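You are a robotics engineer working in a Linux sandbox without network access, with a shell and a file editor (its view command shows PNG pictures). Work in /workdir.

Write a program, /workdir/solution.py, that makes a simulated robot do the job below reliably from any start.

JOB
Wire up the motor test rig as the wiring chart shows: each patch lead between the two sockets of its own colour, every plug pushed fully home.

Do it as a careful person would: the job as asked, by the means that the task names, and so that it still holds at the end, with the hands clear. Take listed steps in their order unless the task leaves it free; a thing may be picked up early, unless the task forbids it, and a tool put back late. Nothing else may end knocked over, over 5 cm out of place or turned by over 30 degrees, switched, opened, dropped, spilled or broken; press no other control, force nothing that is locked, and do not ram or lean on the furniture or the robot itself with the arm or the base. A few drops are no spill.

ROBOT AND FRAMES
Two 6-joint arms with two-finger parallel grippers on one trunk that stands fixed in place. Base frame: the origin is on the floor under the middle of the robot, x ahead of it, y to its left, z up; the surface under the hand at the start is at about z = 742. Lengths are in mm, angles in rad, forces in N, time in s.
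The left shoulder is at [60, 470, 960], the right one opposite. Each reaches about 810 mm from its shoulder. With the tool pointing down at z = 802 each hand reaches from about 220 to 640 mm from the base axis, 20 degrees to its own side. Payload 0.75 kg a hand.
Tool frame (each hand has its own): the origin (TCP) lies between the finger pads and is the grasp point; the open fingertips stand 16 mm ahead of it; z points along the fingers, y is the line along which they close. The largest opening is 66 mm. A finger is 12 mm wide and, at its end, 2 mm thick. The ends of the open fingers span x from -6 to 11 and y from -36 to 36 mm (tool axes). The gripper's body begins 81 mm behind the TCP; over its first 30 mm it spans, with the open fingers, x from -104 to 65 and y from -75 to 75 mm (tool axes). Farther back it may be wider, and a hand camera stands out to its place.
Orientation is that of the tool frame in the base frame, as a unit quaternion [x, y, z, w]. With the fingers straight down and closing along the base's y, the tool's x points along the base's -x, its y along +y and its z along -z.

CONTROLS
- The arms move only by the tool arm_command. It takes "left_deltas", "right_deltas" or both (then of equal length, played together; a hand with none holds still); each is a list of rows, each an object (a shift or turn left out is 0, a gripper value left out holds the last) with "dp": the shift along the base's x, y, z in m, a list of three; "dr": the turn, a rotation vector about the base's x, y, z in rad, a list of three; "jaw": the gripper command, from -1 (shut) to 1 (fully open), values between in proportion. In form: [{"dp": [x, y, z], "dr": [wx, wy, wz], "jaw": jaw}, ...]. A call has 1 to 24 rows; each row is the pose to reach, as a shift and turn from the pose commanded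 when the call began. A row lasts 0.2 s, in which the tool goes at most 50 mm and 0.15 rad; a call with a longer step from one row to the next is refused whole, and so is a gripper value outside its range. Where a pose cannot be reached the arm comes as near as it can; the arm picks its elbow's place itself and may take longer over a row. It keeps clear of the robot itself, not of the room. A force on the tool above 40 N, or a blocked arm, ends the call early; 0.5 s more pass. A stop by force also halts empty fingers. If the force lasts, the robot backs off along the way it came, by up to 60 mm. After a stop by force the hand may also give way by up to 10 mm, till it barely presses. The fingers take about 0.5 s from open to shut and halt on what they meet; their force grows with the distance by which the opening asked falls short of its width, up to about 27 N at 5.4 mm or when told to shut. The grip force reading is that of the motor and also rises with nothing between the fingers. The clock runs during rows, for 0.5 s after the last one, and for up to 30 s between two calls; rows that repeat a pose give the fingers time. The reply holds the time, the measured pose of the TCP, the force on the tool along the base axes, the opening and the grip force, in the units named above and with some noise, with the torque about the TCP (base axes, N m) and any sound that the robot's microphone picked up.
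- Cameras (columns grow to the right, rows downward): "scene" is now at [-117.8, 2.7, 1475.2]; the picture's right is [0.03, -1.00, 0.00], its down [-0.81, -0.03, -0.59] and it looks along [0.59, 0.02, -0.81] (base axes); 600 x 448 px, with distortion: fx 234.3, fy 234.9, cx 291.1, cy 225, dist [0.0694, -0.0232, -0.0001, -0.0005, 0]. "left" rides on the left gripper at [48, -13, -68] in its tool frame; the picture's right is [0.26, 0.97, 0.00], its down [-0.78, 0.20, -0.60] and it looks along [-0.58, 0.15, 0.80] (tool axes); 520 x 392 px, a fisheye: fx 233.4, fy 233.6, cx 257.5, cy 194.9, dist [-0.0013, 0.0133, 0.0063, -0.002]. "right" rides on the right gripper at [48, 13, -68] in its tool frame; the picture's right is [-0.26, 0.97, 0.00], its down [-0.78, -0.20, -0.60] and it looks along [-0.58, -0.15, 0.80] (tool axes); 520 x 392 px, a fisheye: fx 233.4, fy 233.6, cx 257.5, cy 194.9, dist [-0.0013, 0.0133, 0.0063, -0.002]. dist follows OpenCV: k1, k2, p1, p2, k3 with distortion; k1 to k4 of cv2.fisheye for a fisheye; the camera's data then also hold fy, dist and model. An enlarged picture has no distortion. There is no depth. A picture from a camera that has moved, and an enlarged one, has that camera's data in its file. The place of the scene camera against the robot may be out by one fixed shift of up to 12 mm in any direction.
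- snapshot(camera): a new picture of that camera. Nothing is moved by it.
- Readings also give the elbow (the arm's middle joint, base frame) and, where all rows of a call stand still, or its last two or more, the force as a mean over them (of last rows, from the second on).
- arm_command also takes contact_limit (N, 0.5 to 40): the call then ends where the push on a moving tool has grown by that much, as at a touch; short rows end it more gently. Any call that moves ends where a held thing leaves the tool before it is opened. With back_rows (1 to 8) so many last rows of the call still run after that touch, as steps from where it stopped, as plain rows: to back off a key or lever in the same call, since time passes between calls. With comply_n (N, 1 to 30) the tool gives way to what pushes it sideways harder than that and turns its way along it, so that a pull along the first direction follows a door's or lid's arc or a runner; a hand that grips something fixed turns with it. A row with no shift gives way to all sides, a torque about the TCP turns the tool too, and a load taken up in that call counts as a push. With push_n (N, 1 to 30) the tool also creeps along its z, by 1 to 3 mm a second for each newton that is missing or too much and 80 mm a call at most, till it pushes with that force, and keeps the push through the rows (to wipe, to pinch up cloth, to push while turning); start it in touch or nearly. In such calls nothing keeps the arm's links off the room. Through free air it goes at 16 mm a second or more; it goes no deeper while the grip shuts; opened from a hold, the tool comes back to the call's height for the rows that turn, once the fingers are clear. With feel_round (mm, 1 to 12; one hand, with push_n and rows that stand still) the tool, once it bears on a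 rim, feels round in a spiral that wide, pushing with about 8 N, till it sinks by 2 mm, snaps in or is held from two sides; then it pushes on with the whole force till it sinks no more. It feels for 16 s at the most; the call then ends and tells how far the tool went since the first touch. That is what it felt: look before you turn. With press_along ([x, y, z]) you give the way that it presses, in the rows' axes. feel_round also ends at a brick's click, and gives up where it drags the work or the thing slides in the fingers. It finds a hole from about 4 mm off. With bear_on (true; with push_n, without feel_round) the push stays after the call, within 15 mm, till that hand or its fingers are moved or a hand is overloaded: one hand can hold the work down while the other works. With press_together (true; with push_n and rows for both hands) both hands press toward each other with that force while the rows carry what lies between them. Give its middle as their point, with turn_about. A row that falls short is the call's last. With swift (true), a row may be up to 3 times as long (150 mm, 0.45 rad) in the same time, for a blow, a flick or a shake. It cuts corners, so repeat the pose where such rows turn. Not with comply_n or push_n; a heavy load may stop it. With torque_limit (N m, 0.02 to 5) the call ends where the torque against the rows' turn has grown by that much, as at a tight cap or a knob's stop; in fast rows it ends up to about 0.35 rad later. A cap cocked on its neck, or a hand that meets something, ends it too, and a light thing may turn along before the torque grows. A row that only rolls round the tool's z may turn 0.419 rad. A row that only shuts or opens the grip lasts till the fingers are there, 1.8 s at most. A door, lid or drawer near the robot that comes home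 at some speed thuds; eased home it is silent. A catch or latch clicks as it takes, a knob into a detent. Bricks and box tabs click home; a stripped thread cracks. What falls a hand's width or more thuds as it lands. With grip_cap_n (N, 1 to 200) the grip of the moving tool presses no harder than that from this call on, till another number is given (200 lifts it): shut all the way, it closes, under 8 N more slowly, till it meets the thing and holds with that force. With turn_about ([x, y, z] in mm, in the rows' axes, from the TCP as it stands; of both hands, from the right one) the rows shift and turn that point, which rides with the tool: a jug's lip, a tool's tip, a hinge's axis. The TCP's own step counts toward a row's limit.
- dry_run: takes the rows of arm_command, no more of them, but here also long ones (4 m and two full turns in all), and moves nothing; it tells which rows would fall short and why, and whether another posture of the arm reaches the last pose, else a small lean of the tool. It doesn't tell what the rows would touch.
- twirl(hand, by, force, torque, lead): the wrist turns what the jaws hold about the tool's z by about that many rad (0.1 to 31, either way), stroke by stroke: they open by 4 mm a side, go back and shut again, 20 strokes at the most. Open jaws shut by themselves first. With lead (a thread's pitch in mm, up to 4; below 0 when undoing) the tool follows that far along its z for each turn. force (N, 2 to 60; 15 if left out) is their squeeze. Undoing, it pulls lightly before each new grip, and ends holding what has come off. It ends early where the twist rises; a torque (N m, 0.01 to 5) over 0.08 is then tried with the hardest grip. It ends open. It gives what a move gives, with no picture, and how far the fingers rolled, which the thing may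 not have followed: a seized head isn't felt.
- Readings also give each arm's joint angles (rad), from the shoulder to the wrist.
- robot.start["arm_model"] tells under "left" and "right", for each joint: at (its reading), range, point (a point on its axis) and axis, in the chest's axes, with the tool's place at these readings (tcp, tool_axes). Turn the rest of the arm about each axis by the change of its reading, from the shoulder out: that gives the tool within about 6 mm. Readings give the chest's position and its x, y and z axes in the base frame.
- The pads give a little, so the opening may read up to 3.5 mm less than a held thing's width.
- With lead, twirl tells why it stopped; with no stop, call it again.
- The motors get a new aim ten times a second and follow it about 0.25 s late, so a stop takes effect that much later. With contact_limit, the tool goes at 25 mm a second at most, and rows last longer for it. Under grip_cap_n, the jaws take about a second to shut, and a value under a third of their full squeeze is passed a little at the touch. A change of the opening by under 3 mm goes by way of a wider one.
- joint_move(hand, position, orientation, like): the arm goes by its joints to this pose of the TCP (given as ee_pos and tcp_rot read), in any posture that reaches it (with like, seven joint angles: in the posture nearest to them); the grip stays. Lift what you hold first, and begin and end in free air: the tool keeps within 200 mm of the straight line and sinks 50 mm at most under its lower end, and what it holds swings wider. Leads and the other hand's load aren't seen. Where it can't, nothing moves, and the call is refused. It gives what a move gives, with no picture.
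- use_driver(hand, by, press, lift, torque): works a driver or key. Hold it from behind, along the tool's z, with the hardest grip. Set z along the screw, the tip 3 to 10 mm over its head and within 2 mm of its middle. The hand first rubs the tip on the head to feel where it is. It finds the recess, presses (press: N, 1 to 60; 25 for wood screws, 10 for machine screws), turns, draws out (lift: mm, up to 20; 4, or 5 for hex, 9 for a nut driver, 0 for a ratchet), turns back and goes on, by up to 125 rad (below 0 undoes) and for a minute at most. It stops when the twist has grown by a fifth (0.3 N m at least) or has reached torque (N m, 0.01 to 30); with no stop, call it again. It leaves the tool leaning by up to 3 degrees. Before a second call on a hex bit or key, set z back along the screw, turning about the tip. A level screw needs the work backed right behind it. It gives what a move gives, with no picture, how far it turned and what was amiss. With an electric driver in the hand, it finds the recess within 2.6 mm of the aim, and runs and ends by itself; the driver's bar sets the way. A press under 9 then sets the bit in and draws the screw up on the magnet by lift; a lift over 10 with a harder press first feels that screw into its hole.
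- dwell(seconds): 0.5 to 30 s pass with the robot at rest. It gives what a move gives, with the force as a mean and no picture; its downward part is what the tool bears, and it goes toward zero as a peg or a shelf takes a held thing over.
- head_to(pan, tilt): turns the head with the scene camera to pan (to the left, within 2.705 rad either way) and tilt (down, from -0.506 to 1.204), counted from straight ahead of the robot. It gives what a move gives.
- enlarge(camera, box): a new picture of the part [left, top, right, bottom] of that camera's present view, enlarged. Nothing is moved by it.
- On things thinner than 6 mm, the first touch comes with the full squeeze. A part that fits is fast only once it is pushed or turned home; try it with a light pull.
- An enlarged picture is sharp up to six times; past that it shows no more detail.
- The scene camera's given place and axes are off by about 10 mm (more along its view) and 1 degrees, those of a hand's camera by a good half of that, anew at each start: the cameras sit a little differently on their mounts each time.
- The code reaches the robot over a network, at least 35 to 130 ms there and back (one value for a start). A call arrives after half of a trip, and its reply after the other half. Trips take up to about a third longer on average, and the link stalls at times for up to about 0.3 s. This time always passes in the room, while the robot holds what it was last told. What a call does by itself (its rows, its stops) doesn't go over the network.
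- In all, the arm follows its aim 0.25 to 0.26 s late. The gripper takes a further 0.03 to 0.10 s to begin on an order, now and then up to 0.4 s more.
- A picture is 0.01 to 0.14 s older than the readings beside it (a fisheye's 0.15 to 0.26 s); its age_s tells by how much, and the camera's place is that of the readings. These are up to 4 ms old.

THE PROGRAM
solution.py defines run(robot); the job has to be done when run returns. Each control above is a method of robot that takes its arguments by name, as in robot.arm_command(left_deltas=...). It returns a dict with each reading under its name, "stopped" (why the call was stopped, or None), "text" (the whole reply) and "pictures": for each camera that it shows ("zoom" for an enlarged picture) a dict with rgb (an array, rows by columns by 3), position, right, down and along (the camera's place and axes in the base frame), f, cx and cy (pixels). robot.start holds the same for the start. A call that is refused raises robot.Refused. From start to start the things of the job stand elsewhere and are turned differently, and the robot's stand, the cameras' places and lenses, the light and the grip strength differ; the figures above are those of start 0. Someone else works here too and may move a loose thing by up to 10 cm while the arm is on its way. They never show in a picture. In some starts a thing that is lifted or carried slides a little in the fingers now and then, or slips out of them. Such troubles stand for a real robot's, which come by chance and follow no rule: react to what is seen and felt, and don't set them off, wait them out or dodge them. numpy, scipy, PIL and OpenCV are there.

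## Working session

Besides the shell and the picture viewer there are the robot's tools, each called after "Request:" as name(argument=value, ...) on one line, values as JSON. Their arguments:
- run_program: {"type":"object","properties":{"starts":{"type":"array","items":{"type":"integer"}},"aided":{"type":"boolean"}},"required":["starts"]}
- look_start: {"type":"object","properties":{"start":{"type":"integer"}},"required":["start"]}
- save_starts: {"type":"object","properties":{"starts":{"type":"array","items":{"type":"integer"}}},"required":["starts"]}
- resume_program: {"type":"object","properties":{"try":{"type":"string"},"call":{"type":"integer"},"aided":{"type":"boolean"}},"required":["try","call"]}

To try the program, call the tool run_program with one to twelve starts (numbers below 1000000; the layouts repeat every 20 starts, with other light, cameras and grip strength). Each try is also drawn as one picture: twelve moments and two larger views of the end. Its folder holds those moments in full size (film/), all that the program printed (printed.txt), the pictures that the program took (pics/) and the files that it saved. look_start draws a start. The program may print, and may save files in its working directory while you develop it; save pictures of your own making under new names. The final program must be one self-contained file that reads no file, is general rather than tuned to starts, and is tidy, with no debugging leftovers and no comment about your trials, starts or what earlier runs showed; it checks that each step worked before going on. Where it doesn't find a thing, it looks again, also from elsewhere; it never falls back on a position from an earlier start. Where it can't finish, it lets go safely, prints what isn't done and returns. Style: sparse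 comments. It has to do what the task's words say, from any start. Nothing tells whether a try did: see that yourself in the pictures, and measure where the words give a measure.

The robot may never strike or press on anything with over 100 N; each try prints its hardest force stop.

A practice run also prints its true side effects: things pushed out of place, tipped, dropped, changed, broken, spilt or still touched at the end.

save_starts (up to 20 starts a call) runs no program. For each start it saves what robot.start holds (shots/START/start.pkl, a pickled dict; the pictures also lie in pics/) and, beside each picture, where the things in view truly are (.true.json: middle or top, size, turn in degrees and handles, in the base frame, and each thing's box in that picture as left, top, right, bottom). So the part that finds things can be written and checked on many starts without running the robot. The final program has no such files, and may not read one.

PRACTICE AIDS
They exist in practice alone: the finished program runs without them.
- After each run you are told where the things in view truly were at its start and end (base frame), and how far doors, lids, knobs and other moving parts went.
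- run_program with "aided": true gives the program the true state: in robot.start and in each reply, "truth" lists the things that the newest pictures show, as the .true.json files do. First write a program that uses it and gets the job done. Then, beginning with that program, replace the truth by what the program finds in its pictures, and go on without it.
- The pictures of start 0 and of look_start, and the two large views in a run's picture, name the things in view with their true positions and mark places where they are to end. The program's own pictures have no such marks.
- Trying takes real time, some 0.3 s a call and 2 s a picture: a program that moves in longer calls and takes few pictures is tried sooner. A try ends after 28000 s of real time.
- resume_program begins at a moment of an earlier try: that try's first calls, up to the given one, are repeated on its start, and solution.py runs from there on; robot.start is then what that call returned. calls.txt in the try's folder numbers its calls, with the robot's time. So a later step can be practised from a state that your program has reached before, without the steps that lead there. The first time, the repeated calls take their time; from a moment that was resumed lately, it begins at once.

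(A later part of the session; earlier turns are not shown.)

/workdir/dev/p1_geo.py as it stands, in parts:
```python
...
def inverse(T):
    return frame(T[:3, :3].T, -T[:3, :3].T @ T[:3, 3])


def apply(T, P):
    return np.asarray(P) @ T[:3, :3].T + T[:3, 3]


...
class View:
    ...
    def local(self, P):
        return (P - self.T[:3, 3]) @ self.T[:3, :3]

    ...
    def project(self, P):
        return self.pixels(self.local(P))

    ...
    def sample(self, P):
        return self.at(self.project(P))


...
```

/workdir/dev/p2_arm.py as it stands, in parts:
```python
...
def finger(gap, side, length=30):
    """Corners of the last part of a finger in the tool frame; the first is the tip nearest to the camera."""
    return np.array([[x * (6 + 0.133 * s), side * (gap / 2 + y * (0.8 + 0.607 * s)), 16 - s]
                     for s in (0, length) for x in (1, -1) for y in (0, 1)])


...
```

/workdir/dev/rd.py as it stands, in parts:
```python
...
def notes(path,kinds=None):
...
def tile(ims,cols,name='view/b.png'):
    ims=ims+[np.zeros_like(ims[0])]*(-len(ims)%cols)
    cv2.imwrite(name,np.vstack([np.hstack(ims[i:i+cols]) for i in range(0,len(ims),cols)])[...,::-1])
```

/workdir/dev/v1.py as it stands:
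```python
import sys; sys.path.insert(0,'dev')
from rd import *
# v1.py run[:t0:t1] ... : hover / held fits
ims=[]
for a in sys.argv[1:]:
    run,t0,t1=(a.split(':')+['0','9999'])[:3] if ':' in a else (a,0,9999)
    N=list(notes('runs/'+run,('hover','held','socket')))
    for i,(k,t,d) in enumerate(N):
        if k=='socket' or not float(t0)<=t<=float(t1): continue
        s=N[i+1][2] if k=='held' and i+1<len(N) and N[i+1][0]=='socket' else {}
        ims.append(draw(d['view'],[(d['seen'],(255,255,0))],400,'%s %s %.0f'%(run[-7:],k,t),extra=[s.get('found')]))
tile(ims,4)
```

```bash
cd /workdir && for s in 20 21 23 25; do echo == $s; grep -n -E "mount|station| res |rig" runs/014_start$s/log.txt | head -18 | cut -c1-230; done
```

```text
== 20
1:   6.4 rig [514.93 266.23 784.  ]
2:  10.9 left mount [-1.52  2.77 -6.21] 260
3:  14.8 left station 9 [ 0.   22.42 12.67] [ 0.81  0.2   2.24 -1.55  0.42  2.  ]
4:  18.2 left station 11 [0.   1.75 3.43] [ 1.16  0.71  1.37 -0.87  1.16  1.92]
5:  21.5 left station 12 [ 0.   -1.09 -0.04] [ 0.98  0.7   1.41 -0.73  0.65  1.25]
6:  24.6 left station 7 [0.   0.25 0.1 ] [ 0.78  0.47  1.8  -0.68  0.4   1.06]
7:  28.1 left station 5 [0.   0.29 0.37] [ 0.7   0.42  1.87 -0.72  0.7   1.57]
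8:  28.1 left 46 res 0.3 1.7 b [-7.69 -3.63 -1.15] dq [ 0.08 -0.09 -0.2  -0.14 -0.56 -2.7 ] fl [-0.06 -0.14 -0.25 -0.31] m [-1.34  4.17 -6.72] [ 0.91 -0.05 -0.19]
9:  35.1 right mount [2.39 3.14 3.62] 260
10:  39.1 right station 10 [ 0.   15.5  12.88] [ 0.72  0.15  2.33 -1.71  0.37  2.11]
11:  42.4 right station 12 [ 0.   -6.02 10.81] [ 1.19  0.74  1.3  -0.9   1.19  1.84]
12:  45.5 right station 12 [ 0.    2.05 -0.88] [ 1.01  0.73  1.35 -0.78  0.68  1.2 ]
13:  48.9 right station 11 [ 0.   -0.43  0.55] [ 0.76  0.45  1.82 -0.6   0.42  0.85]
14:  52.5 right station 6 [ 0.   -1.78  0.3 ] [ 0.6   0.34  2.   -0.84  0.61  1.5 ]
15:  52.5 right 55 res 0.4 3.1 b [-5.22 -5.98 -4.07] dq [-1.22 -1.26  0.9   4.49 -1.63 -1.8 ] fl [-0.05 -0.44 -0.46 -0.48] m [4.34 3.09 1.78] [-0.14 -0.4  -0.31]
104: 252.0 == way blue cost 1.0 [ 463.05 -239.88] 11 to 14 -244.0 right 15
121: 283.0 == way blue cost 0.9 [ 454.7  -198.28] 8 to 10 -99.0 right 22
139: 316.3 == way purple cost 1.9 [ 370.57 -255.95] -2 to 13 -189.0 right 30
== 21
1:   6.3 rig [520.87 159.15 784.  ]
2:  11.3 left mount [-1.07  0.91 -3.88] 260
3:  15.0 left station 6 [ 0.   26.22  2.  ] [ 0.98  0.42  1.87 -1.2   0.56  1.75]
4:  18.2 left station 9 [0.   2.83 2.75] [ 1.14  0.69  1.41 -0.87  1.14  1.94]
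5:  21.7 left station 10 [ 0.   -1.45  0.7 ] [ 0.96  0.68  1.45 -0.75  0.62  1.28]
6:  24.4 left station 7 [ 0.    0.11 -0.38] [ 0.85  0.57  1.64 -0.63  0.5   1.06]
7:  28.0 left station 5 [0.   0.53 0.89] [ 0.85  0.61  1.53 -0.62  0.91  1.59]
8:  28.0 left 37 res 0.4 1.3 b [ -5.02 -10.1   -2.87] dq [ 0.4  -0.11 -0.57 -0.24 -1.22 -3.68] fl [ 0.06 -0.16  0.27 -0.51] m [-0.16  1.32 -4.05] [ 0.26 -0.49 -0.  ]
9:  35.8 right mount [-3.97  2.02 -1.38] 260
10:  40.2 right station 9 [ 0.   25.94 -6.42] [ 0.7   0.16  2.31 -1.73  0.35  2.11]
11:  43.7 right station 11 [ 0.   -1.89 10.66] [ 1.21  0.74  1.32 -0.88  1.16  1.86]
12:  46.9 right station 10 [0.   4.   3.29] [ 1.01  0.73  1.37 -0.77  0.62  1.22]
13:  50.5 right station 6 [ 0.   -0.25  2.61] [ 0.64  0.39  1.87 -0.27  0.48  0.46]
14:  54.3 right station 6 [ 0.   -2.73  1.39] [ 0.33  0.21  2.22 -0.87  0.36  1.34]
15:  54.3 right 49 res 0.4 2.9 b [  8.96 -10.73  -4.66] dq [-0.14 -0.99  0.92  1.4   1.36  0.75] fl [ 0.09  0.01 -1.14 -0.08] m [-2.27  1.73 -3.93] [-0.48 -0.36 -0.03]
19:  58.3 == way white cost 0.5 [436.5  -82.38] 3 to 9 -161.0 right 30
44: 116.8 == way white cost 2.6 [436.31 -40.55] 34 to 4 14.0 right 30
107: 236.9 == way black cost 0.6 [411.49 -70.  ] -40 to 6 -71.0 right 30
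== 23
1:   6.1 rig [527.8  229.04 784.  ]
2:  13.9 left mount [-2.85  0.46 -1.23] 140
3:  17.8 left station 6 [ 0.   34.69 14.38] [ 0.85  0.28  2.1  -1.41  0.44  1.88]
4:  21.3 left station 10 [0.   4.6  3.88] [ 1.14  0.75  1.31 -0.82  1.19  1.92]
5:  24.4 left station 9 [ 0.   -1.71 -0.4 ] [ 0.97  0.72  1.37 -0.7   0.66  1.3 ]
6:  27.3 left station 6 [ 0.   -0.07  0.11] [ 0.81  0.53  1.7  -0.65  0.47  1.11]
7:  30.8 left station 5 [0.   0.66 1.13] [ 0.76  0.51  1.7  -0.63  0.83  1.61]
8:  30.8 left 40 res 0.5 1.5 b [-0.93  7.36 -1.5 ] dq [ 0.91 -0.18 -0.5  -1.95 -2.03 -5.52] fl [-0.19 -0.06 -0.1  -0.53] m [-1.75  0.61 -1.36] [-0.13 -0.62  0.54]
9:  37.9 right mount [-2.07  3.01  4.66] 260
10:  42.1 right station 8 [  0.   -10.77  -6.34] [ 0.69  0.17  2.29 -1.69  0.34  2.05]
11:  45.4 right station 11 [ 0.   -1.89 -3.25] [ 1.15  0.68  1.44 -0.86  1.09  1.95]
12:  48.7 right station 12 [0.   1.58 2.22] [ 0.96  0.66  1.48 -0.72  0.56  1.27]
13:  52.0 right station 8 [ 0.    0.21 -2.17] [ 0.64  0.39  1.89 -0.3   0.39  0.63]
14:  55.5 right station 6 [ 0.   -1.23  0.09] [ 0.44  0.26  2.15 -0.8   0.46  1.51]
15:  55.5 right 50 res 0.4 1.6 b [13.57 10.72  1.04] dq [ 1.11 -0.36  0.19 -2.74  0.9  -1.75] fl [-0.22 -0.24 -0.54  0.07] m [-1.31  3.91  4.05] [ 0.62 -0.23 -0.37]
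45: 122.5 == way white cost 1.9 [377.48 -10.14] -44 to 9 -91.0 right 22
144: 344.0 == way blue cost 0.7 [ 396.6  -220.74] -8 to 10 -136.0 right 30
159: 375.6 == way blue cost 1.1 [ 396.92 -263.41] -55 to 14 -281.0 right 30
== 25
1:   6.3 rig [506.01 369.   784.  ]
2:  10.8 left mount [-0.96  4.6   0.31] 260
3:  15.0 left station 11 [ 0.    0.29 15.16] [ 0.75  0.13  2.35 -1.68  0.38  2.09]
4:  18.3 left station 10 [0.   2.72 6.5 ] [ 1.17  0.72  1.36 -0.91  1.15  1.87]
5:  21.6 left station 12 [ 0.   -0.49 -2.5 ] [ 0.99  0.71  1.39 -0.77  0.65  1.19]
6:  25.0 left station 8 [ 0.    0.52 -0.92] [ 0.68  0.43  1.83 -0.38  0.47  0.59]
7:  28.5 left station 5 [0.   0.91 1.38] [ 0.49  0.29  2.1  -0.84  0.53  1.44]
8:  28.5 left 48 res 0.3 1.6 b [-21.66  -0.25  -3.83] dq [-1.01 -0.12 -0.18  2.41 -1.41 -0.52] fl [ 0.18 -0.29 -0.61  0.47] m [-0.28  4.29 -0.53] [-0.08 -0.16 -0.36]
9:  35.0 right mount [-2.23 -0.6  -3.75] 260
10:  38.7 right station 8 [  0.   -24.49   5.47] [ 0.89  0.26  2.15 -1.41  0.48  1.92]
11:  42.0 right station 11 [ 0.   -0.61 -5.3 ] [ 1.15  0.71  1.39 -0.83  1.13  1.98]
12:  45.4 right station 11 [0.   2.75 3.46] [ 0.96  0.68  1.45 -0.69  0.58  1.29]
13:  48.3 right station 7 [ 0.    0.8  -0.53] [ 0.78  0.5   1.72 -0.46  0.45  0.94]
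14:  51.8 right station 6 [ 0.   -1.22 -0.76] [ 0.75  0.47  1.76 -0.6   0.76  1.58]
15:  51.8 right 45 res 0.6 1.9 b [-5.16  2.72  1.4 ] dq [ 1.9  -0.74  0.68 -4.47  0.41 -2.25] fl [-0.33 -0.28 -0.64 -0.83] m [-2.04  0.04 -4.84] [0.25 0.12 0.23]
394: 760.5 == way blue cost 1.1 [ 380.1 -123.6] 17 to 14 -141.0 right 22
409: 793.9 == way blue cost 2.3 [381.47 -54.83] 52 to 10 4.0 right 22
421: 821.1 STOP stopped in row 5 (right hand): the arm was blocked; the commanded pose is now the measured one
```

```bash
cd /workdir && grep -n -E "== way.*right" runs/014_start23/log.txt | head -12; n=$(grep -n -E "== way.*right" runs/014_start23/log.txt | head -1 | cut -d: -f1); sed -n "$n,$((n+60))p" runs/014_start23/log.txt | cut -c1-200
```

```text
45: 122.5 == way white cost 1.9 [377.48 -10.14] -44 to 9 -91.0 right 22
144: 344.0 == way blue cost 0.7 [ 396.6  -220.74] -8 to 10 -136.0 right 30
159: 375.6 == way blue cost 1.1 [ 396.92 -263.41] -55 to 14 -281.0 right 30
215: 506.4 == way blue cost 1.5 [ 326.6  -297.08] -59 to 14 -281.0 right 30
280: 659.1 == way blue cost 1.3 [ 321.16 -254.09] -50 to 14 -281.0 right 30
337: 789.1 == way purple cost 2.8 [ 385.41 -312.12] 2 to 13 -226.0 right 30
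378: 879.0 == way purple cost 2.1 [ 392.42 -359.56] -63 to 17 -371.0 right 15
433:1009.5 == way purple cost 2.1 [ 407.13 -335.49] -52 to 17 -371.0 right 15
497:1157.5 == way purple cost 2.1 [ 402.66 -338.06] -56 to 17 -371.0 right 15
552:1287.7 == way brown cost 2.8 [ 445.29 -398.66] 16 to 16 -341.0 right 8
607:1414.2 == way brown cost 3.3 [ 436.14 -432.23] 12 to 16 -341.0 right 8
664:1540.5 == way brown cost 3.4 [ 324.58 -281.93] 46 to 11 -166.0 right 8
 122.5 == way white cost 1.9 [377.48 -10.14] -44 to 9 -91.0 right 22
 129.1 hover white share 0.76 h 7.4 shift [-3.22  4.5   7.43] [ 4.7   4.95 -0.94] q [ 1.13  0.97  0.92 -0.32  1.38  2.04]
 129.1   room [12.47  3.    5.    5.  ]
 130.3   settle [-2.38 -1.62  2.81]
 131.8 down miss [ 1.55  0.91 -4.03] tip z 2.9 [1.2 2.6 1.3]
 133.8 shut 10.5 [ 1.54  0.26 -4.8 ] [-3.95 -4.66  5.14]
 138.5 held share 0.66 [ 5.09 -0.28  1.14] [ 0.   -5.57 -0.84] q [ 0.9   0.71  1.51 -0.61  0.66  1.42]
 138.5 socket None [0 0]
 144.6 entry [-12.09  -1.62  -0.95] [-4.33  0.3  -1.91] [3.36 0.66 0.79] [-7.6 -5.9  3.2]
 146.6   press 11 5.4 [10.1   0.35  0.73] [ 0.26 -0.66  0.19] [-12.68  -2.58   0.01] 
 148.1   press 16 12.1 [15.77  0.5   0.71] [ 0.24 -0.52  0.17] [-23.52  -6.25   1.98] SNAP
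 149.9   press 0 15.8 [15.48  0.79  0.93] [-0.    0.04 -0.38] [-9.4 -7.9  6.4] SNAP
 156.2 stands 4:-0.4 9:0.5 proud []
 156.2 order ['green', 'black', 'blue', 'purple', 'brown', 'red', 'orange', 'yellow']
 156.2 == way green cost 0.8 [400.29 170.85] 0 to 2 144.0 left 30
 161.8 hover green share 0.97 h 2.6 shift [-2.33  1.09  2.58] [-0.01  3.13  0.58] q [ 0.96  0.43  2.02 -0.85  0.59  1.8 ]
 161.8   room [2.93 0.   5.   5.  ]
 163.4   settle [-0.73  1.24  0.1 ]
 165.4 down miss [ 0.06 -0.36  0.68] tip z 0.7 [-4.7  4.6  5.4]
 167.3 shut 9.9 [ 1.04 -0.52  0.89] [-2.6   2.65  1.92]
 170.8 held share 0.98 [-0.32  0.14  0.15] [ 0.   -0.58  0.25] q [ 0.83  0.64  1.63 -0.67  0.65  1.47]
 170.8 socket [0.   0.39 0.06] [0.83 0.41]
 176.4 entry [-13.8    0.19  -0.72] [-4.35  2.19 -0.68] [ 2.99 -0.1   0.35] [-5.7  4.1  1.7]
 178.3   press 11 5.0 [ 9.88 -0.81  0.08] [ 0.23 -0.6  -0.65] [-11.51   1.63  -2.91] 
 179.9   press 16 11.9 [16.05 -1.13  0.44] [ 0.23 -0.94 -0.53] [-17.44   1.94  -3.17] SNAP
 181.6   press 0 16.0 [15.94 -0.35  0.53] [ 0.22 -0.27 -0.04] [-7.4  5.   2.4] SNAP
 187.5 stands 4:-0.4 9:0.3 2:0.3 proud []
 187.5 order ['green', 'black', 'blue', 'purple', 'brown', 'red', 'orange', 'yellow']
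 187.5 == way green cost 4.0 [420.76 227.87] 34 to 8 -61.0 left 30
 192.9 hover green share 0.98 h 3.2 shift [-2.18 -0.69  3.18] [-1.56  2.33  0.25] q [ 0.9   0.52  1.85 -0.67  0.91  2.09]
 192.9   room [6.3 0.  1.5 5. ]
 194.6   settle [-0.86  0.47 -0.3 ]
 196.5 down miss [ 0.71 -1.43  0.17] tip z 0.2 [-5.6  2.   8.5]
 198.4 shut 10.2 [ 1.07 -1.5   0.31] [-5.49  3.74  4.6 ]
 203.2 held share 0.86 [0.17 0.32 1.63] [-0.    1.68  0.84] q [ 0.99  1.01  0.94 -0.39  0.68  1.48]
 203.2 socket [0.   1.43 0.49] [0.82 0.78]
 208.3 entry [-11.38   0.71   0.95] [-3.86  0.47  1.52] [ 3.53 -0.12  0.12] [-7.1  9.9  2.4]
 210.3   press 11 5.5 [11.21 -0.07  0.25] [-0.04 -0.78 -0.48] [-8.7  -2.05 -2.96] 
 211.8   press 16 13.2 [17.11 -1.1   0.43] [ 0.32 -0.91 -0.78] [-22.57   8.66  -0.68] SNAP
 213.6   press 0 16.0 [16.86 -0.    0.5 ] [-0.25  0.39  0.05] [-4.5  7.3 -4.6] SNAP
 220.7 stands 4:-0.4 9:0.3 2:0.3 8:0.7 proud []
 220.7 order ['black', 'blue', 'purple', 'brown', 'red', 'orange', 'yellow']
 220.7 == way black cost 0.8 [453.74 255.99] 24 to 1 199.0 left 30
 226.0 hover black share 0.88 h -1.1 shift [ 1.77  2.5  -1.05] [ 0.48 -1.08  0.31] q [ 0.77  0.47  1.95 -0.76  0.73  1.91]
 226.0   room [3.77 0.   5.   5.  ]
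 227.7   settle [-0.39 -0.27 -0.17]
 229.6 down miss [-0.96 -0.58  0.79] tip z 0.8 [-7.9  3.5  9.3]
 231.5 shut 9.9 [ 0.9  -0.27  1.4 ] [-2.9   2.05  2.93]
 235.5 held share 0.68 [1.67 0.21 0.18] [-0.   -1.49 -0.2 ] q [ 0.75  0.54  1.83 -0.76  0.54  1.51]
 235.5 socket [0.   0.74 0.25] [0.81 0.42]
 241.2 entry [-11.94   0.15  -0.16] [-4.61  0.86 -0.58] [ 1.94  0.87 -0.89] [-6.7  4.3  1.9]
 243.1   press 11 3.9 [ 8.08 -1.13  1.23] [-0.24 -0.41 -0.64] [-12.77   1.01   1.37] 
 244.7   press 16 10.1 [13.5  -1.7   1.02] [ 0.12 -0.35 -1.36] [-17.79   2.91  -1.62] 
 246.2   press 21 15.5 [17.97 -2.14  0.48] [ 0.19 -0.25 -1.09] [-28.26   4.4    0.63] SNAP
 248.2   press 0 16.0 [17.22 -0.84  1.04] [-0.27 -0.04 -0.25] [ 4.8 -1.2 -5.2] SNAP
 253.8 stands 4:-0.4 9:0.4 2:0.4 8:0.9 1:-0.8 proud []
 253.8 order ['black', 'blue', 'purple', 'brown', 'red', 'orange', 'yellow']
 253.8 == way black cost 1.9 [437.5  295.68] 31 to 6 -1.0 left 30
 259.0 hover black share 0.85 h -0.9 shift [ 1.37  2.09 -0.81] [ 0.36 -0.58  0.13] q [ 0.74  0.42  2.05 -0.79  0.75  2.06]
 259.0   room [3.68 0.   5.   5.  ]
 260.6   settle [-0.7  -1.47 -2.46]
```

```bash
cd /workdir && sed -n "144,215p" runs/014_start23/log.txt | cut -c1-170; python3 dev/v1.py 014_start23:120:140 014_start23:344:440 && echo ok
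```

```text
 344.0 == way blue cost 0.7 [ 396.6  -220.74] -8 to 10 -136.0 right 30
 349.4 hover blue share 0.98 h 3.9 shift [-2.15  0.71  3.95] [ 0.46  3.26 -0.65] q [ 0.92  0.34  2.21 -0.96  0.52  1.98]
 349.4   room [8. 0. 5. 5.]
 351.1   settle [-0.72 -1.51 -0.78]
 353.1 down miss [-1.01  0.02  3.37] tip z 3.4 [-12.9  -5.8  19.7]
 354.9 shut 10.2 [ 0.21 -0.69  3.29] [-4.69 -3.27  6.56]
 358.7 held share 0.95 [-2.62 -0.27  0.26] [-0.   -2.23 -0.46] q [ 0.85  0.62  1.7  -0.7   0.58  1.48]
 358.7 socket None [0 0]
 364.3 entry [-10.93   1.32   2.36] [-3.62  1.44  0.7 ] [1.39 1.27 0.34] [-10.4  -6.6   4.6]
 366.2   press 11 3.4 [9.02 0.61 0.81] [ 0.39 -0.52  0.89] [-7.21  1.79 -1.62] 
 367.8   press 16 11.0 [15.62  0.71  0.96] [-0.04 -0.6   1.12] [-19.66  -3.71  -0.56] SNAP
 369.5   press 0 15.6 [15.64  0.95  0.98] [ 0.02  0.33 -0.19] [-9.8 -7.7  4.9] SNAP
 375.6 look red 2 [1.77 1.5 ]
 375.6 stands 4:-0.4 9:0.3 2:0.1 8:1.1 1:-0.3 6:-0.3 10:1.4 proud []
 375.6 order ['blue', 'purple', 'brown', 'red', 'orange', 'yellow']
 375.6 == way blue cost 1.1 [ 396.92 -263.41] -55 to 14 -281.0 right 30
 381.6 hover blue share 1.00 h 4.1 shift [-0.81  2.53  4.1 ] [ 3.3   2.33 -0.42] q [ 0.87  0.49  1.93 -0.57  0.95  2.3 ]
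 381.6   room [10.15  0.    5.    5.  ]
 383.2   settle [-0.06  0.18 -1.84]
 385.1 down miss [-1.4   1.75  3.17] tip z 3.2 [-6.   0.3 16.1]
 387.0 shut 10.2 [-3.47 -0.13  3.15] [-3.28  1.85  9.08]
 392.2 held share 0.93 [-2.23 -0.1   1.69] [-0.    0.21 -0.8 ] q [ 0.63  0.43  2.08 -1.    0.45  1.56]
 392.2 socket [ 0.   -4.96  0.84] [0.66 0.64]
 397.9 entry [-11.22   1.67   0.7 ] [-2.37 -0.4   0.46] [-0.08  1.76 -2.3 ] [-12.1  -2.8   4.6]
 399.9   press 11 1.9 [ 0.26  1.62 -2.57] [0.05 0.17 0.08] [-13.42   2.09  -2.26] 
 401.5   press 0 0.3 [ 0.01  1.9  -2.4 ] [-0.22 -0.1   0.27] [ 0.4  3.6 -3.9] 
 403.8 held share 0.97 [-0.6  -0.08 -0.09] [-0.    1.62 -0.14] q [ 0.63  0.45  2.06 -1.    0.45  1.54]
 403.8 socket None [0 0]
 409.5 entry [-12.36  -0.78  -1.05] [-5.32 -0.3  -0.83] [-0.61 -0.77 -3.38] [-10.8  -2.5   3.8]
 411.5   press 11 1.4 [-0.29 -0.77 -3.4 ] [-0.    0.69 -0.33] [-9.04  2.81 -4.93] 
 413.0   press 0 -0.3 [-1.01 -0.25 -1.97] [ 0.3   0.33 -0.45] [ 3.5  2.5 -5.1] 
 415.3 held share 1.00 [ 0.01 -0.05 -0.09] [-0.    0.24 -0.01] q [ 0.64  0.45  2.08 -1.09  0.45  1.63]
 415.3 socket None [0 0]
 421.1 entry [-13.9   -3.67  -1.06] [-1.93 -1.96  1.56] [-0.66 -0.6  -1.47] [-10.   -3.2   2. ]
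 423.0   press 11 1.3 [-0.21  0.23 -1.67] [-0.16  0.33 -0.14] [-12.41   2.65  -4.42] 
 424.6   press 0 -0.2 [-0.71  0.36 -1.49] [ 0.06  0.18 -0.42] [ 1.2  2.2 -3.5] 
 426.9 held share 1.00 [ 0.09 -0.05 -0.09] [0.   0.03 0.06] q [ 0.63  0.44  2.09 -1.1   0.45  1.65]
 426.9 socket None [0 0]
 432.6 entry [-12.23   1.79   0.2 ] [-4.16  1.72  0.07] [-0.77  0.66 -1.74] [-9.1 -2.9  2.5]
 434.8   press 11 1.2 [-0.29 -0.8  -2.  ] [-0.06  0.33 -0.42] [-12.36   1.24  -4.83] 
 436.4   press 0 -0.3 [-1.54 -1.17 -1.24] [-0.31  0.32 -0.37] [ 2.1  1.8 -4.8] 
 438.8 held share 1.00 [-0.14  0.01  0.04] [-0.    0.17 -0.03] q [ 0.64  0.44  2.09 -1.1   0.45  1.65]
 438.8 socket [ 0.   -1.79 -4.23] [0.53 0.52]
 444.6 entry [-13.59  -1.36  -2.65] [-4.76  0.2  -0.42] [-0.7   0.92 -4.08] [-10.3  -3.7   3.1]
 446.5   press 11 1.3 [-0.2   0.92 -2.38] [ 0.19  0.34 -0.36] [-15.33   0.71  -4.06] 
 448.1   press 0 -0.2 [-0.87  0.98 -2.25] [-0.    0.08 -0.03] [ 3.2  3.6 -4.6] 
 450.4 held share 1.00 [-0.02  0.01 -0.03] [0.   0.47 0.05] q [ 0.64  0.45  2.09 -1.12  0.44  1.66]
 450.4 socket [ 0.   -1.61 -3.41] [0.53 0.52]
 456.1 entry [-13.7   -1.24   0.06] [-4.9  -0.16  0.78] [-0.76 -0.12 -1.25] [-8.9 -3.3  2.9]
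 458.1   press 11 1.2 [-0.35 -0.11 -2.74] [-0.14  0.37  0.39] [-13.95   0.24  -5.57] 
 459.6   press 0 -0.3 [-0.91  0.69 -0.45] [ 0.12 -0.15  0.02] [ 3.9  3.  -4.4] 
 461.9 held share 1.00 [ 0.1  -0.03 -0.07] [-0.   -0.04  0.06] q [ 0.64  0.45  2.1  -1.16  0.44  1.7 ]
 461.9 socket [ 0.   -1.65 -3.44] [0.52 0.51]
 467.7 entry [-12.86  -2.24  -1.81] [-3.54 -2.46  0.14] [-0.69 -1.78 -3.24] [-7.5 -2.4  3.2]
 469.6   press 11 1.3 [-0.38 -0.57 -2.37] [-0.05  0.52 -0.24] [-9.24  2.65 -3.18] 
 471.2   press 0 -0.4 [-1.06  0.52 -0.63] [ 0.1   0.29 -0.3 ] [ 2.7  1.6 -3.8] 
 473.5 held share 1.00 [-0.05  0.01  0.04] [0. 0. 0.] q [ 0.64  0.45  2.08 -1.11  0.45  1.66]
 473.5 socket None [0.26 0.24]
 479.1 entry [-14.63   0.52  -0.72] [-4.24  1.41 -1.54] [-0.65  1.72 -4.72] [-10.1  -2.6   3.8]
 481.0   press 11 1.3 [-0.35  0.26 -4.05] [-0.21  0.56  0.31] [-12.33   0.56  -5.5 ] 
 482.6   press 0 -0.3 [-0.78  0.41 -1.56] [-0.18  0.12 -0.14] [ 4.6  2.8 -4.6] 
 484.9 held share 1.00 [ 0.01  0.   -0.  ] [ 0.   -0.02 -0.  ] q [ 0.64  0.45  2.09 -1.13  0.44  1.69]
 484.9 socket [ 0.   -2.46 -3.19] [0.52 0.51]
 490.6 entry [-12.68  -1.77  -1.51] [-5.2   0.31 -1.23] [-0.48  2.19 -3.09] [-11.1  -3.3   3.8]
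 492.6   press 11 1.5 [-0.18  2.04 -2.65] [-0.45  0.33  0.72] [-14.39   0.15  -4.67] 
 494.1   press 0 -0.2 [-0.83  2.   -2.4 ] [-0.03  0.13  0.15] [ 0.6  2.5 -5. ] 
 495.1 put down (array([ 330.  , -278.46]), np.float64(0.0))
 500.5 STOP stopped in row 1 (right hand): the force on the tool passed its limit at 52 N (the readings are from after the stop); the commanded pose is now the measured o
 506.4 look red 2 [1.76 1.48]
 506.4 stands 4:-0.3 9:0.4 2:0.3 8:1.0 1:-0.1 6:-0.3 10:1.3 proud []
 506.4 order ['blue', 'purple', 'brown', 'red', 'orange', 'yellow']
 506.4 == way blue cost 1.5 [ 326.6  -297.08] -59 to 14 -281.0 right 30
ok
```

View /workdir/view/b.png

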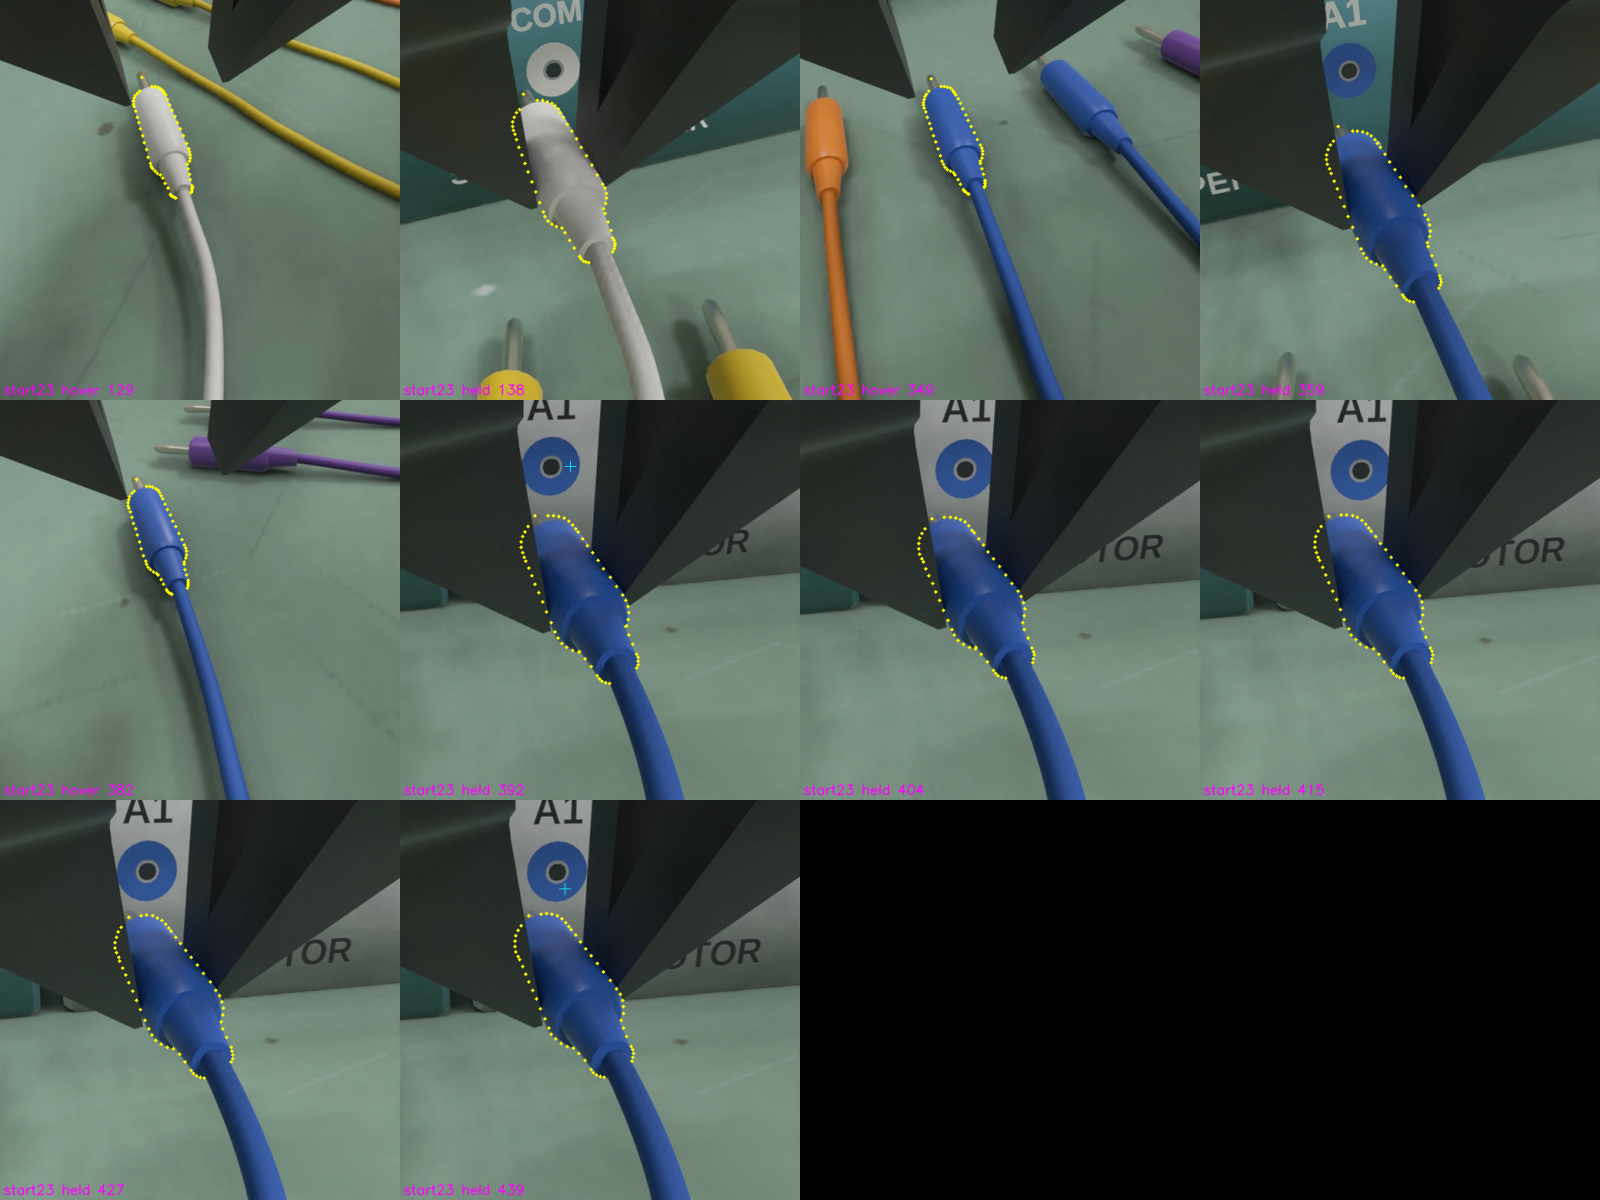

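```bash
cd /workdir && cat > dev/v5.py <<'E'
import sys; sys.path.insert(0,'dev')
from rd import *
ims=[]
for a in sys.argv[1:]:
    run,t0,t1=a.split(':')
    N=list(notes('runs/'+run,('held','socket')))
    for i,(k,t,d) in enumerate(N):
        if k!='held' or not float(t0)<=t<=float(t1): continue
        v=d['view']; s=N[i+1][2]
        im=np.clip(255*(v.rgb/255.)**0.5,0,255).astype(np.uint8).copy()
        for side in (1,-1):
            c=apply(v.tool,finger(d['gap'],side,48))
            print(t,side,v.local(c).round(1)[:,2])
            h=cv2.convexHull(v.project(c).astype(np.float32)).astype(np.int32)
            cv2.polylines(im,[h],True,(255,0,0) if side>0 else (0,255,0),1)
        cv2.drawMarker(im,tuple(map(int,v.project(s['socket']))),(0,255,255),0,14,1)
        ims.append(cv2.resize(im[::-1,::-1],(530,530)))
tile(ims,3)
E
python3 dev/v5.py 014_start23:130:140 014_start23:355:395 014_start23:168:172 014_start20:250:295
```

```text
138.5 1 [88.2 88.1 95.2 95.  46.1 41.5 60.6 55.9]
138.5 -1 [89.8 89.9 96.8 96.9 47.8 52.4 62.2 66.8]
358.7 1 [88.2 88.1 95.2 95.1 46.2 41.5 60.6 56. ]
358.7 -1 [89.8 89.9 96.7 96.9 47.7 52.4 62.1 66.8]
392.2 1 [88.2 88.1 95.2 95.1 46.2 41.5 60.6 55.9]
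392.2 -1 [89.8 89.9 96.8 96.9 47.7 52.4 62.2 66.8]
170.8 1 [ 93.6  93.8 100.6 100.8  51.6  56.2  66.1  70.6]
170.8 -1 [92.1 92.  99.2 99.  50.1 45.6 64.6 60.1]
266.5 1 [ 94.2  94.1 101.2 101.1  52.2  47.8  66.7  62.3]
266.5 -1 [ 95.7  95.8 102.7 102.8  53.7  58.1  68.2  72.6]
```

View /workdir/view/b.png

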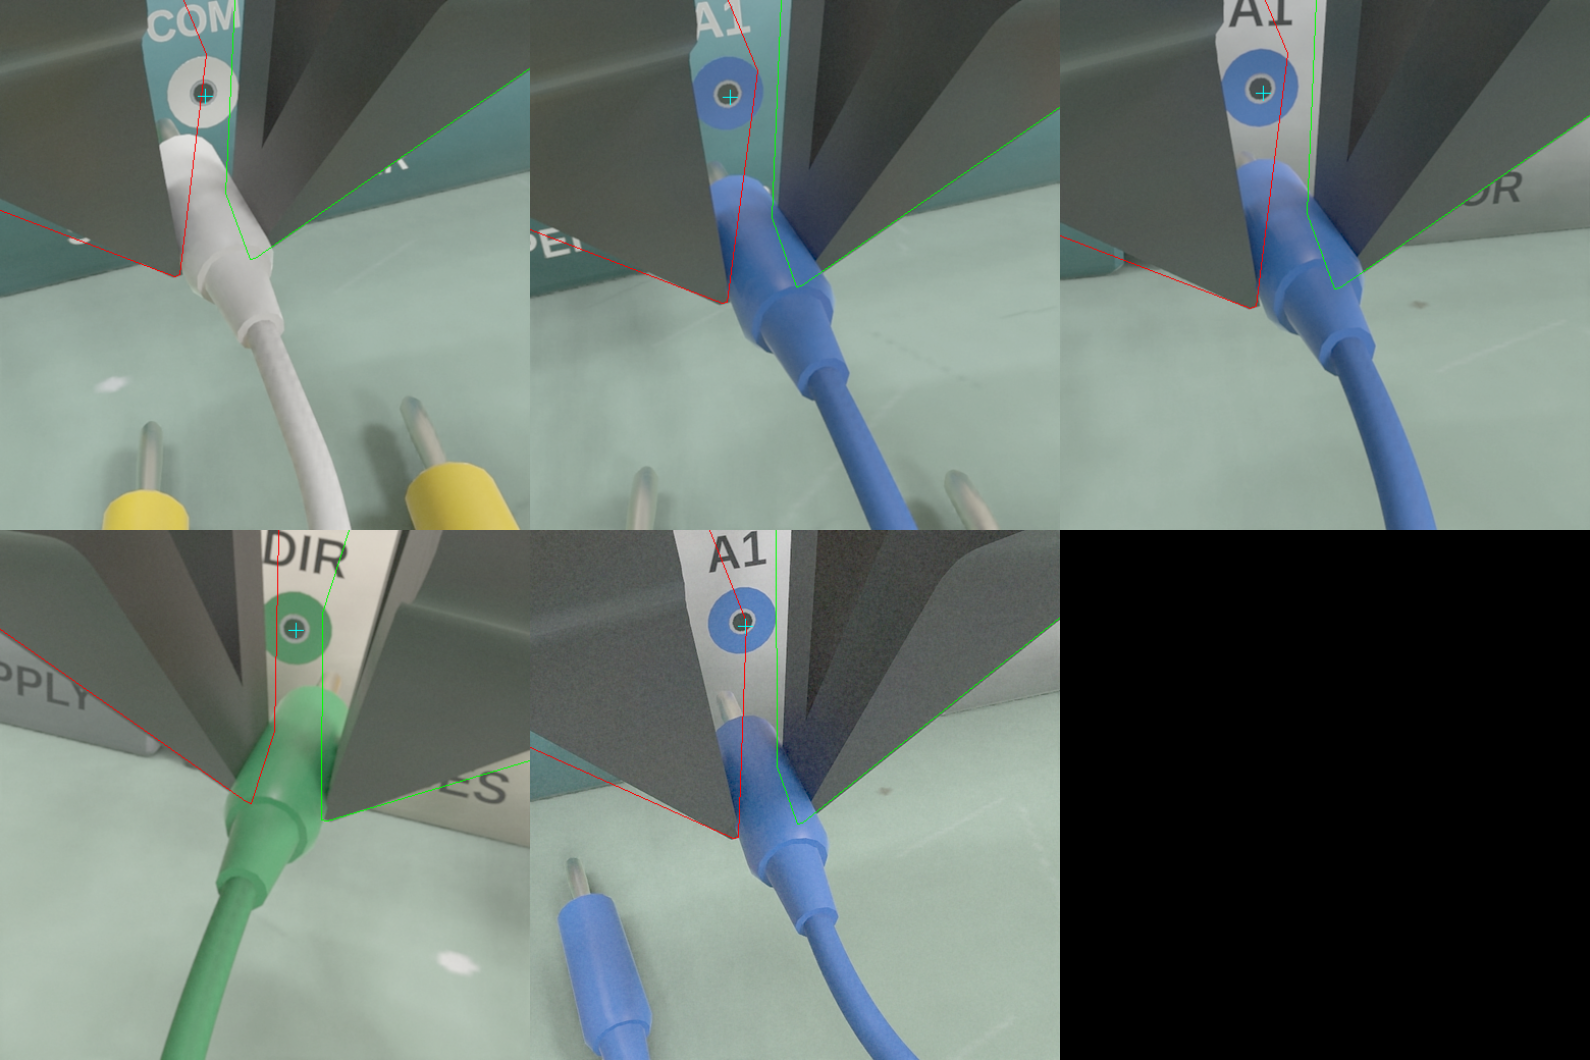

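```bash
cd /workdir && cat > dev/v6.py <<'E'
import sys; sys.path.insert(0,'dev')
from rd import *
ims=[]
for run in ('014_start23','014_start25'):
    N=list(notes('runs/'+run,('station','hover','held')))
    pick=[n for n in N if n[0]=='station' and n[2]['hand']=='right'][-1:]+[n for n in N if n[0]=='hover' and n[2]['hand']=='right'][1:2]+[n for n in N if n[0]=='held' and n[2]['hand']=='right'][2:3]
    for k,t,d in pick:
        v=d['view']; gap=d.get('gap',65.9)
        im=np.clip(255*(v.rgb/255.)**0.45,0,255).astype(np.uint8).copy()
        K=1060/im.shape[1] if k=='station' else 530/max(im.shape[:2])
        im=cv2.resize(im,None,fx=K,fy=K,interpolation=cv2.INTER_CUBIC)
        for side in (1,-1):
            for j in range(4):
                P=np.array([finger(gap,side,s)[4+j] for s in range(0,49,4)])
                for p in v.project(apply(v.tool,P)): cv2.circle(im,tuple(map(int,(p+.5)*K)),2,[(255,0,0),(0,255,0),(0,0,255),(255,255,0)][j],-1)
        im=im[::-1,::-1]
        out=np.zeros((530,1060 if k=='station' else 530,3),np.uint8); h,w=min(530,im.shape[0]),im.shape[1]; out[:h,:w]=im[:h]
        ims.append(out)
cv2.imwrite('view/b.png',np.vstack([np.hstack(ims[:1]+ims[1:2]),np.hstack(ims[3:4]+ims[4:5])])[...,::-1])
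E
python3 dev/v6.py
```

```text
(no output)
```

View /workdir/view/b.png

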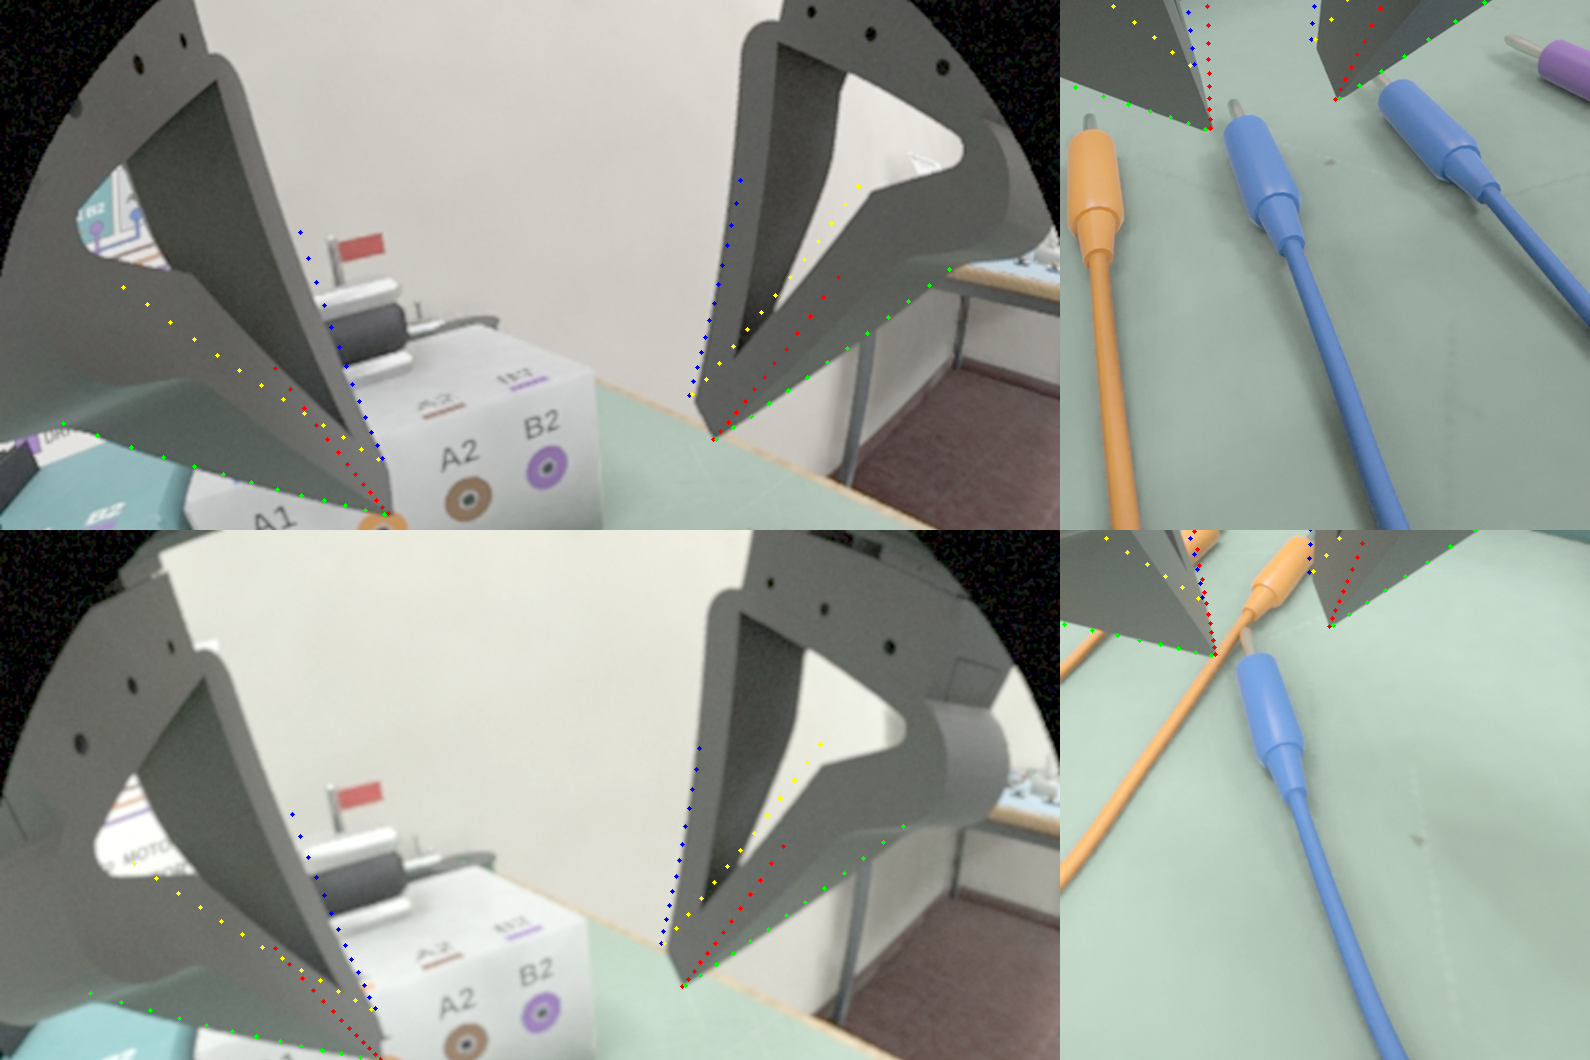

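```bash
cd /workdir && cat > dev/v7.py <<'E'
import sys; sys.path.insert(0,'dev')
from rd import *
for run in ('014_start20','014_start21','014_start23','014_start25'):
    N=list(notes('runs/'+run,('hover','held')))
    for hand,side in (('left',-1),('right',1)):
      for kind in ('hover','held'):
        D=[d for k,t,d in N if d['hand']==hand and k==kind][:8]
        if not D: continue
        out=[]
        for s in (3,6,10,14,18,22,26,30):
            ys=np.arange(-3,12,0.1); acc=0
            for d in D:
                v=d['view']; P=np.c_[np.full(len(ys),6+0.133*s),side*(d['gap']/2+ys),np.full(len(ys),16-s)]
                im,ok=v.sample(apply(v.tool,P)[None]); g=np.linalg.norm(np.gradient(im[0],axis=0),axis=1)*ok[0]
                acc=acc+np.minimum(g,12)
            out.append(ys[np.argmax(acc)] if np.max(acc)>0 else np.nan)
        e=apply(inverse(D[0]['view'].tool),D[0]['view'].T[:3,3])
        print(run,hand,kind,e.round(1),np.array(out))
E
python3 dev/v7.py
```

```text
014_start20 left hover [ 45.6  -8.9 -74. ] [-0.1 -0.1 -0.2 -0.3 11.5 -0.4 -0.4 -0.3]
014_start20 left held [ 45.6  -8.9 -74. ] [ 3.   4.7  1.2  8.9 11.3  1.2  1.3  1.5]
014_start20 right hover [ 52.7  15.1 -66. ] [-0.3 -0.1  0.1  1.3 10.9  2.3  2.7  3.2]
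014_start20 right held [ 52.7  15.1 -66. ] [2.8 4.4 0.7 1.1 1.5 1.9 2.4 2.8]
014_start21 left hover [ 46.9 -11.8 -71.6] [ 0.   4.8  0.2  9.3 11.2  0.3  0.4  0.7]
014_start21 left held [ 46.9 -11.8 -71.6] [3.2 4.5 0.9 1.  1.3 1.6 2.  2.2]
014_start21 right hover [ 46.2  14.8 -72. ] [-0.2  4.5  0.6  0.1  0.3  0.6  0.9  1.2]
014_start21 right held [ 46.2  14.8 -72. ] [-0.1  0.1  6.8  0.8  1.2  1.7  2.1  2.6]
014_start23 left hover [ 45.9 -11.2 -69. ] [ 2.8  4.7  6.8  0.  10.9  0.2  0.3  0.5]
014_start23 left held [ 45.9 -11.2 -69. ] [2.9 4.6 0.9 1.3 1.3 1.6 1.8 2.1]
014_start23 right hover [ 45.2  16.  -63.8] [-0.1  0.2  0.2  0.5  0.8  1.2  2.7  3.2]
014_start23 right held [ 45.2  16.  -63.8] [2.8 4.4 6.6 1.  1.5 1.9 2.4 2.7]
014_start25 left hover [ 46.8  -8.5 -68. ] [-0.1  4.6 -0.3 -0.4 -0.4 -0.5 -0.4 -0.2]
014_start25 left held [ 46.8  -8.5 -68. ] [ 2.8  4.7  6.7  8.9 11.   0.9  1.1  1.4]
014_start25 right hover [ 46.2  12.  -72.8] [-0.1 -0.1  0.   0.   0.1  0.2  0.3  0.6]
014_start25 right held [ 46.2  12.  -72.8] [2.9 4.5 6.8 1.1 1.3 1.6 1.8 2.2]
```

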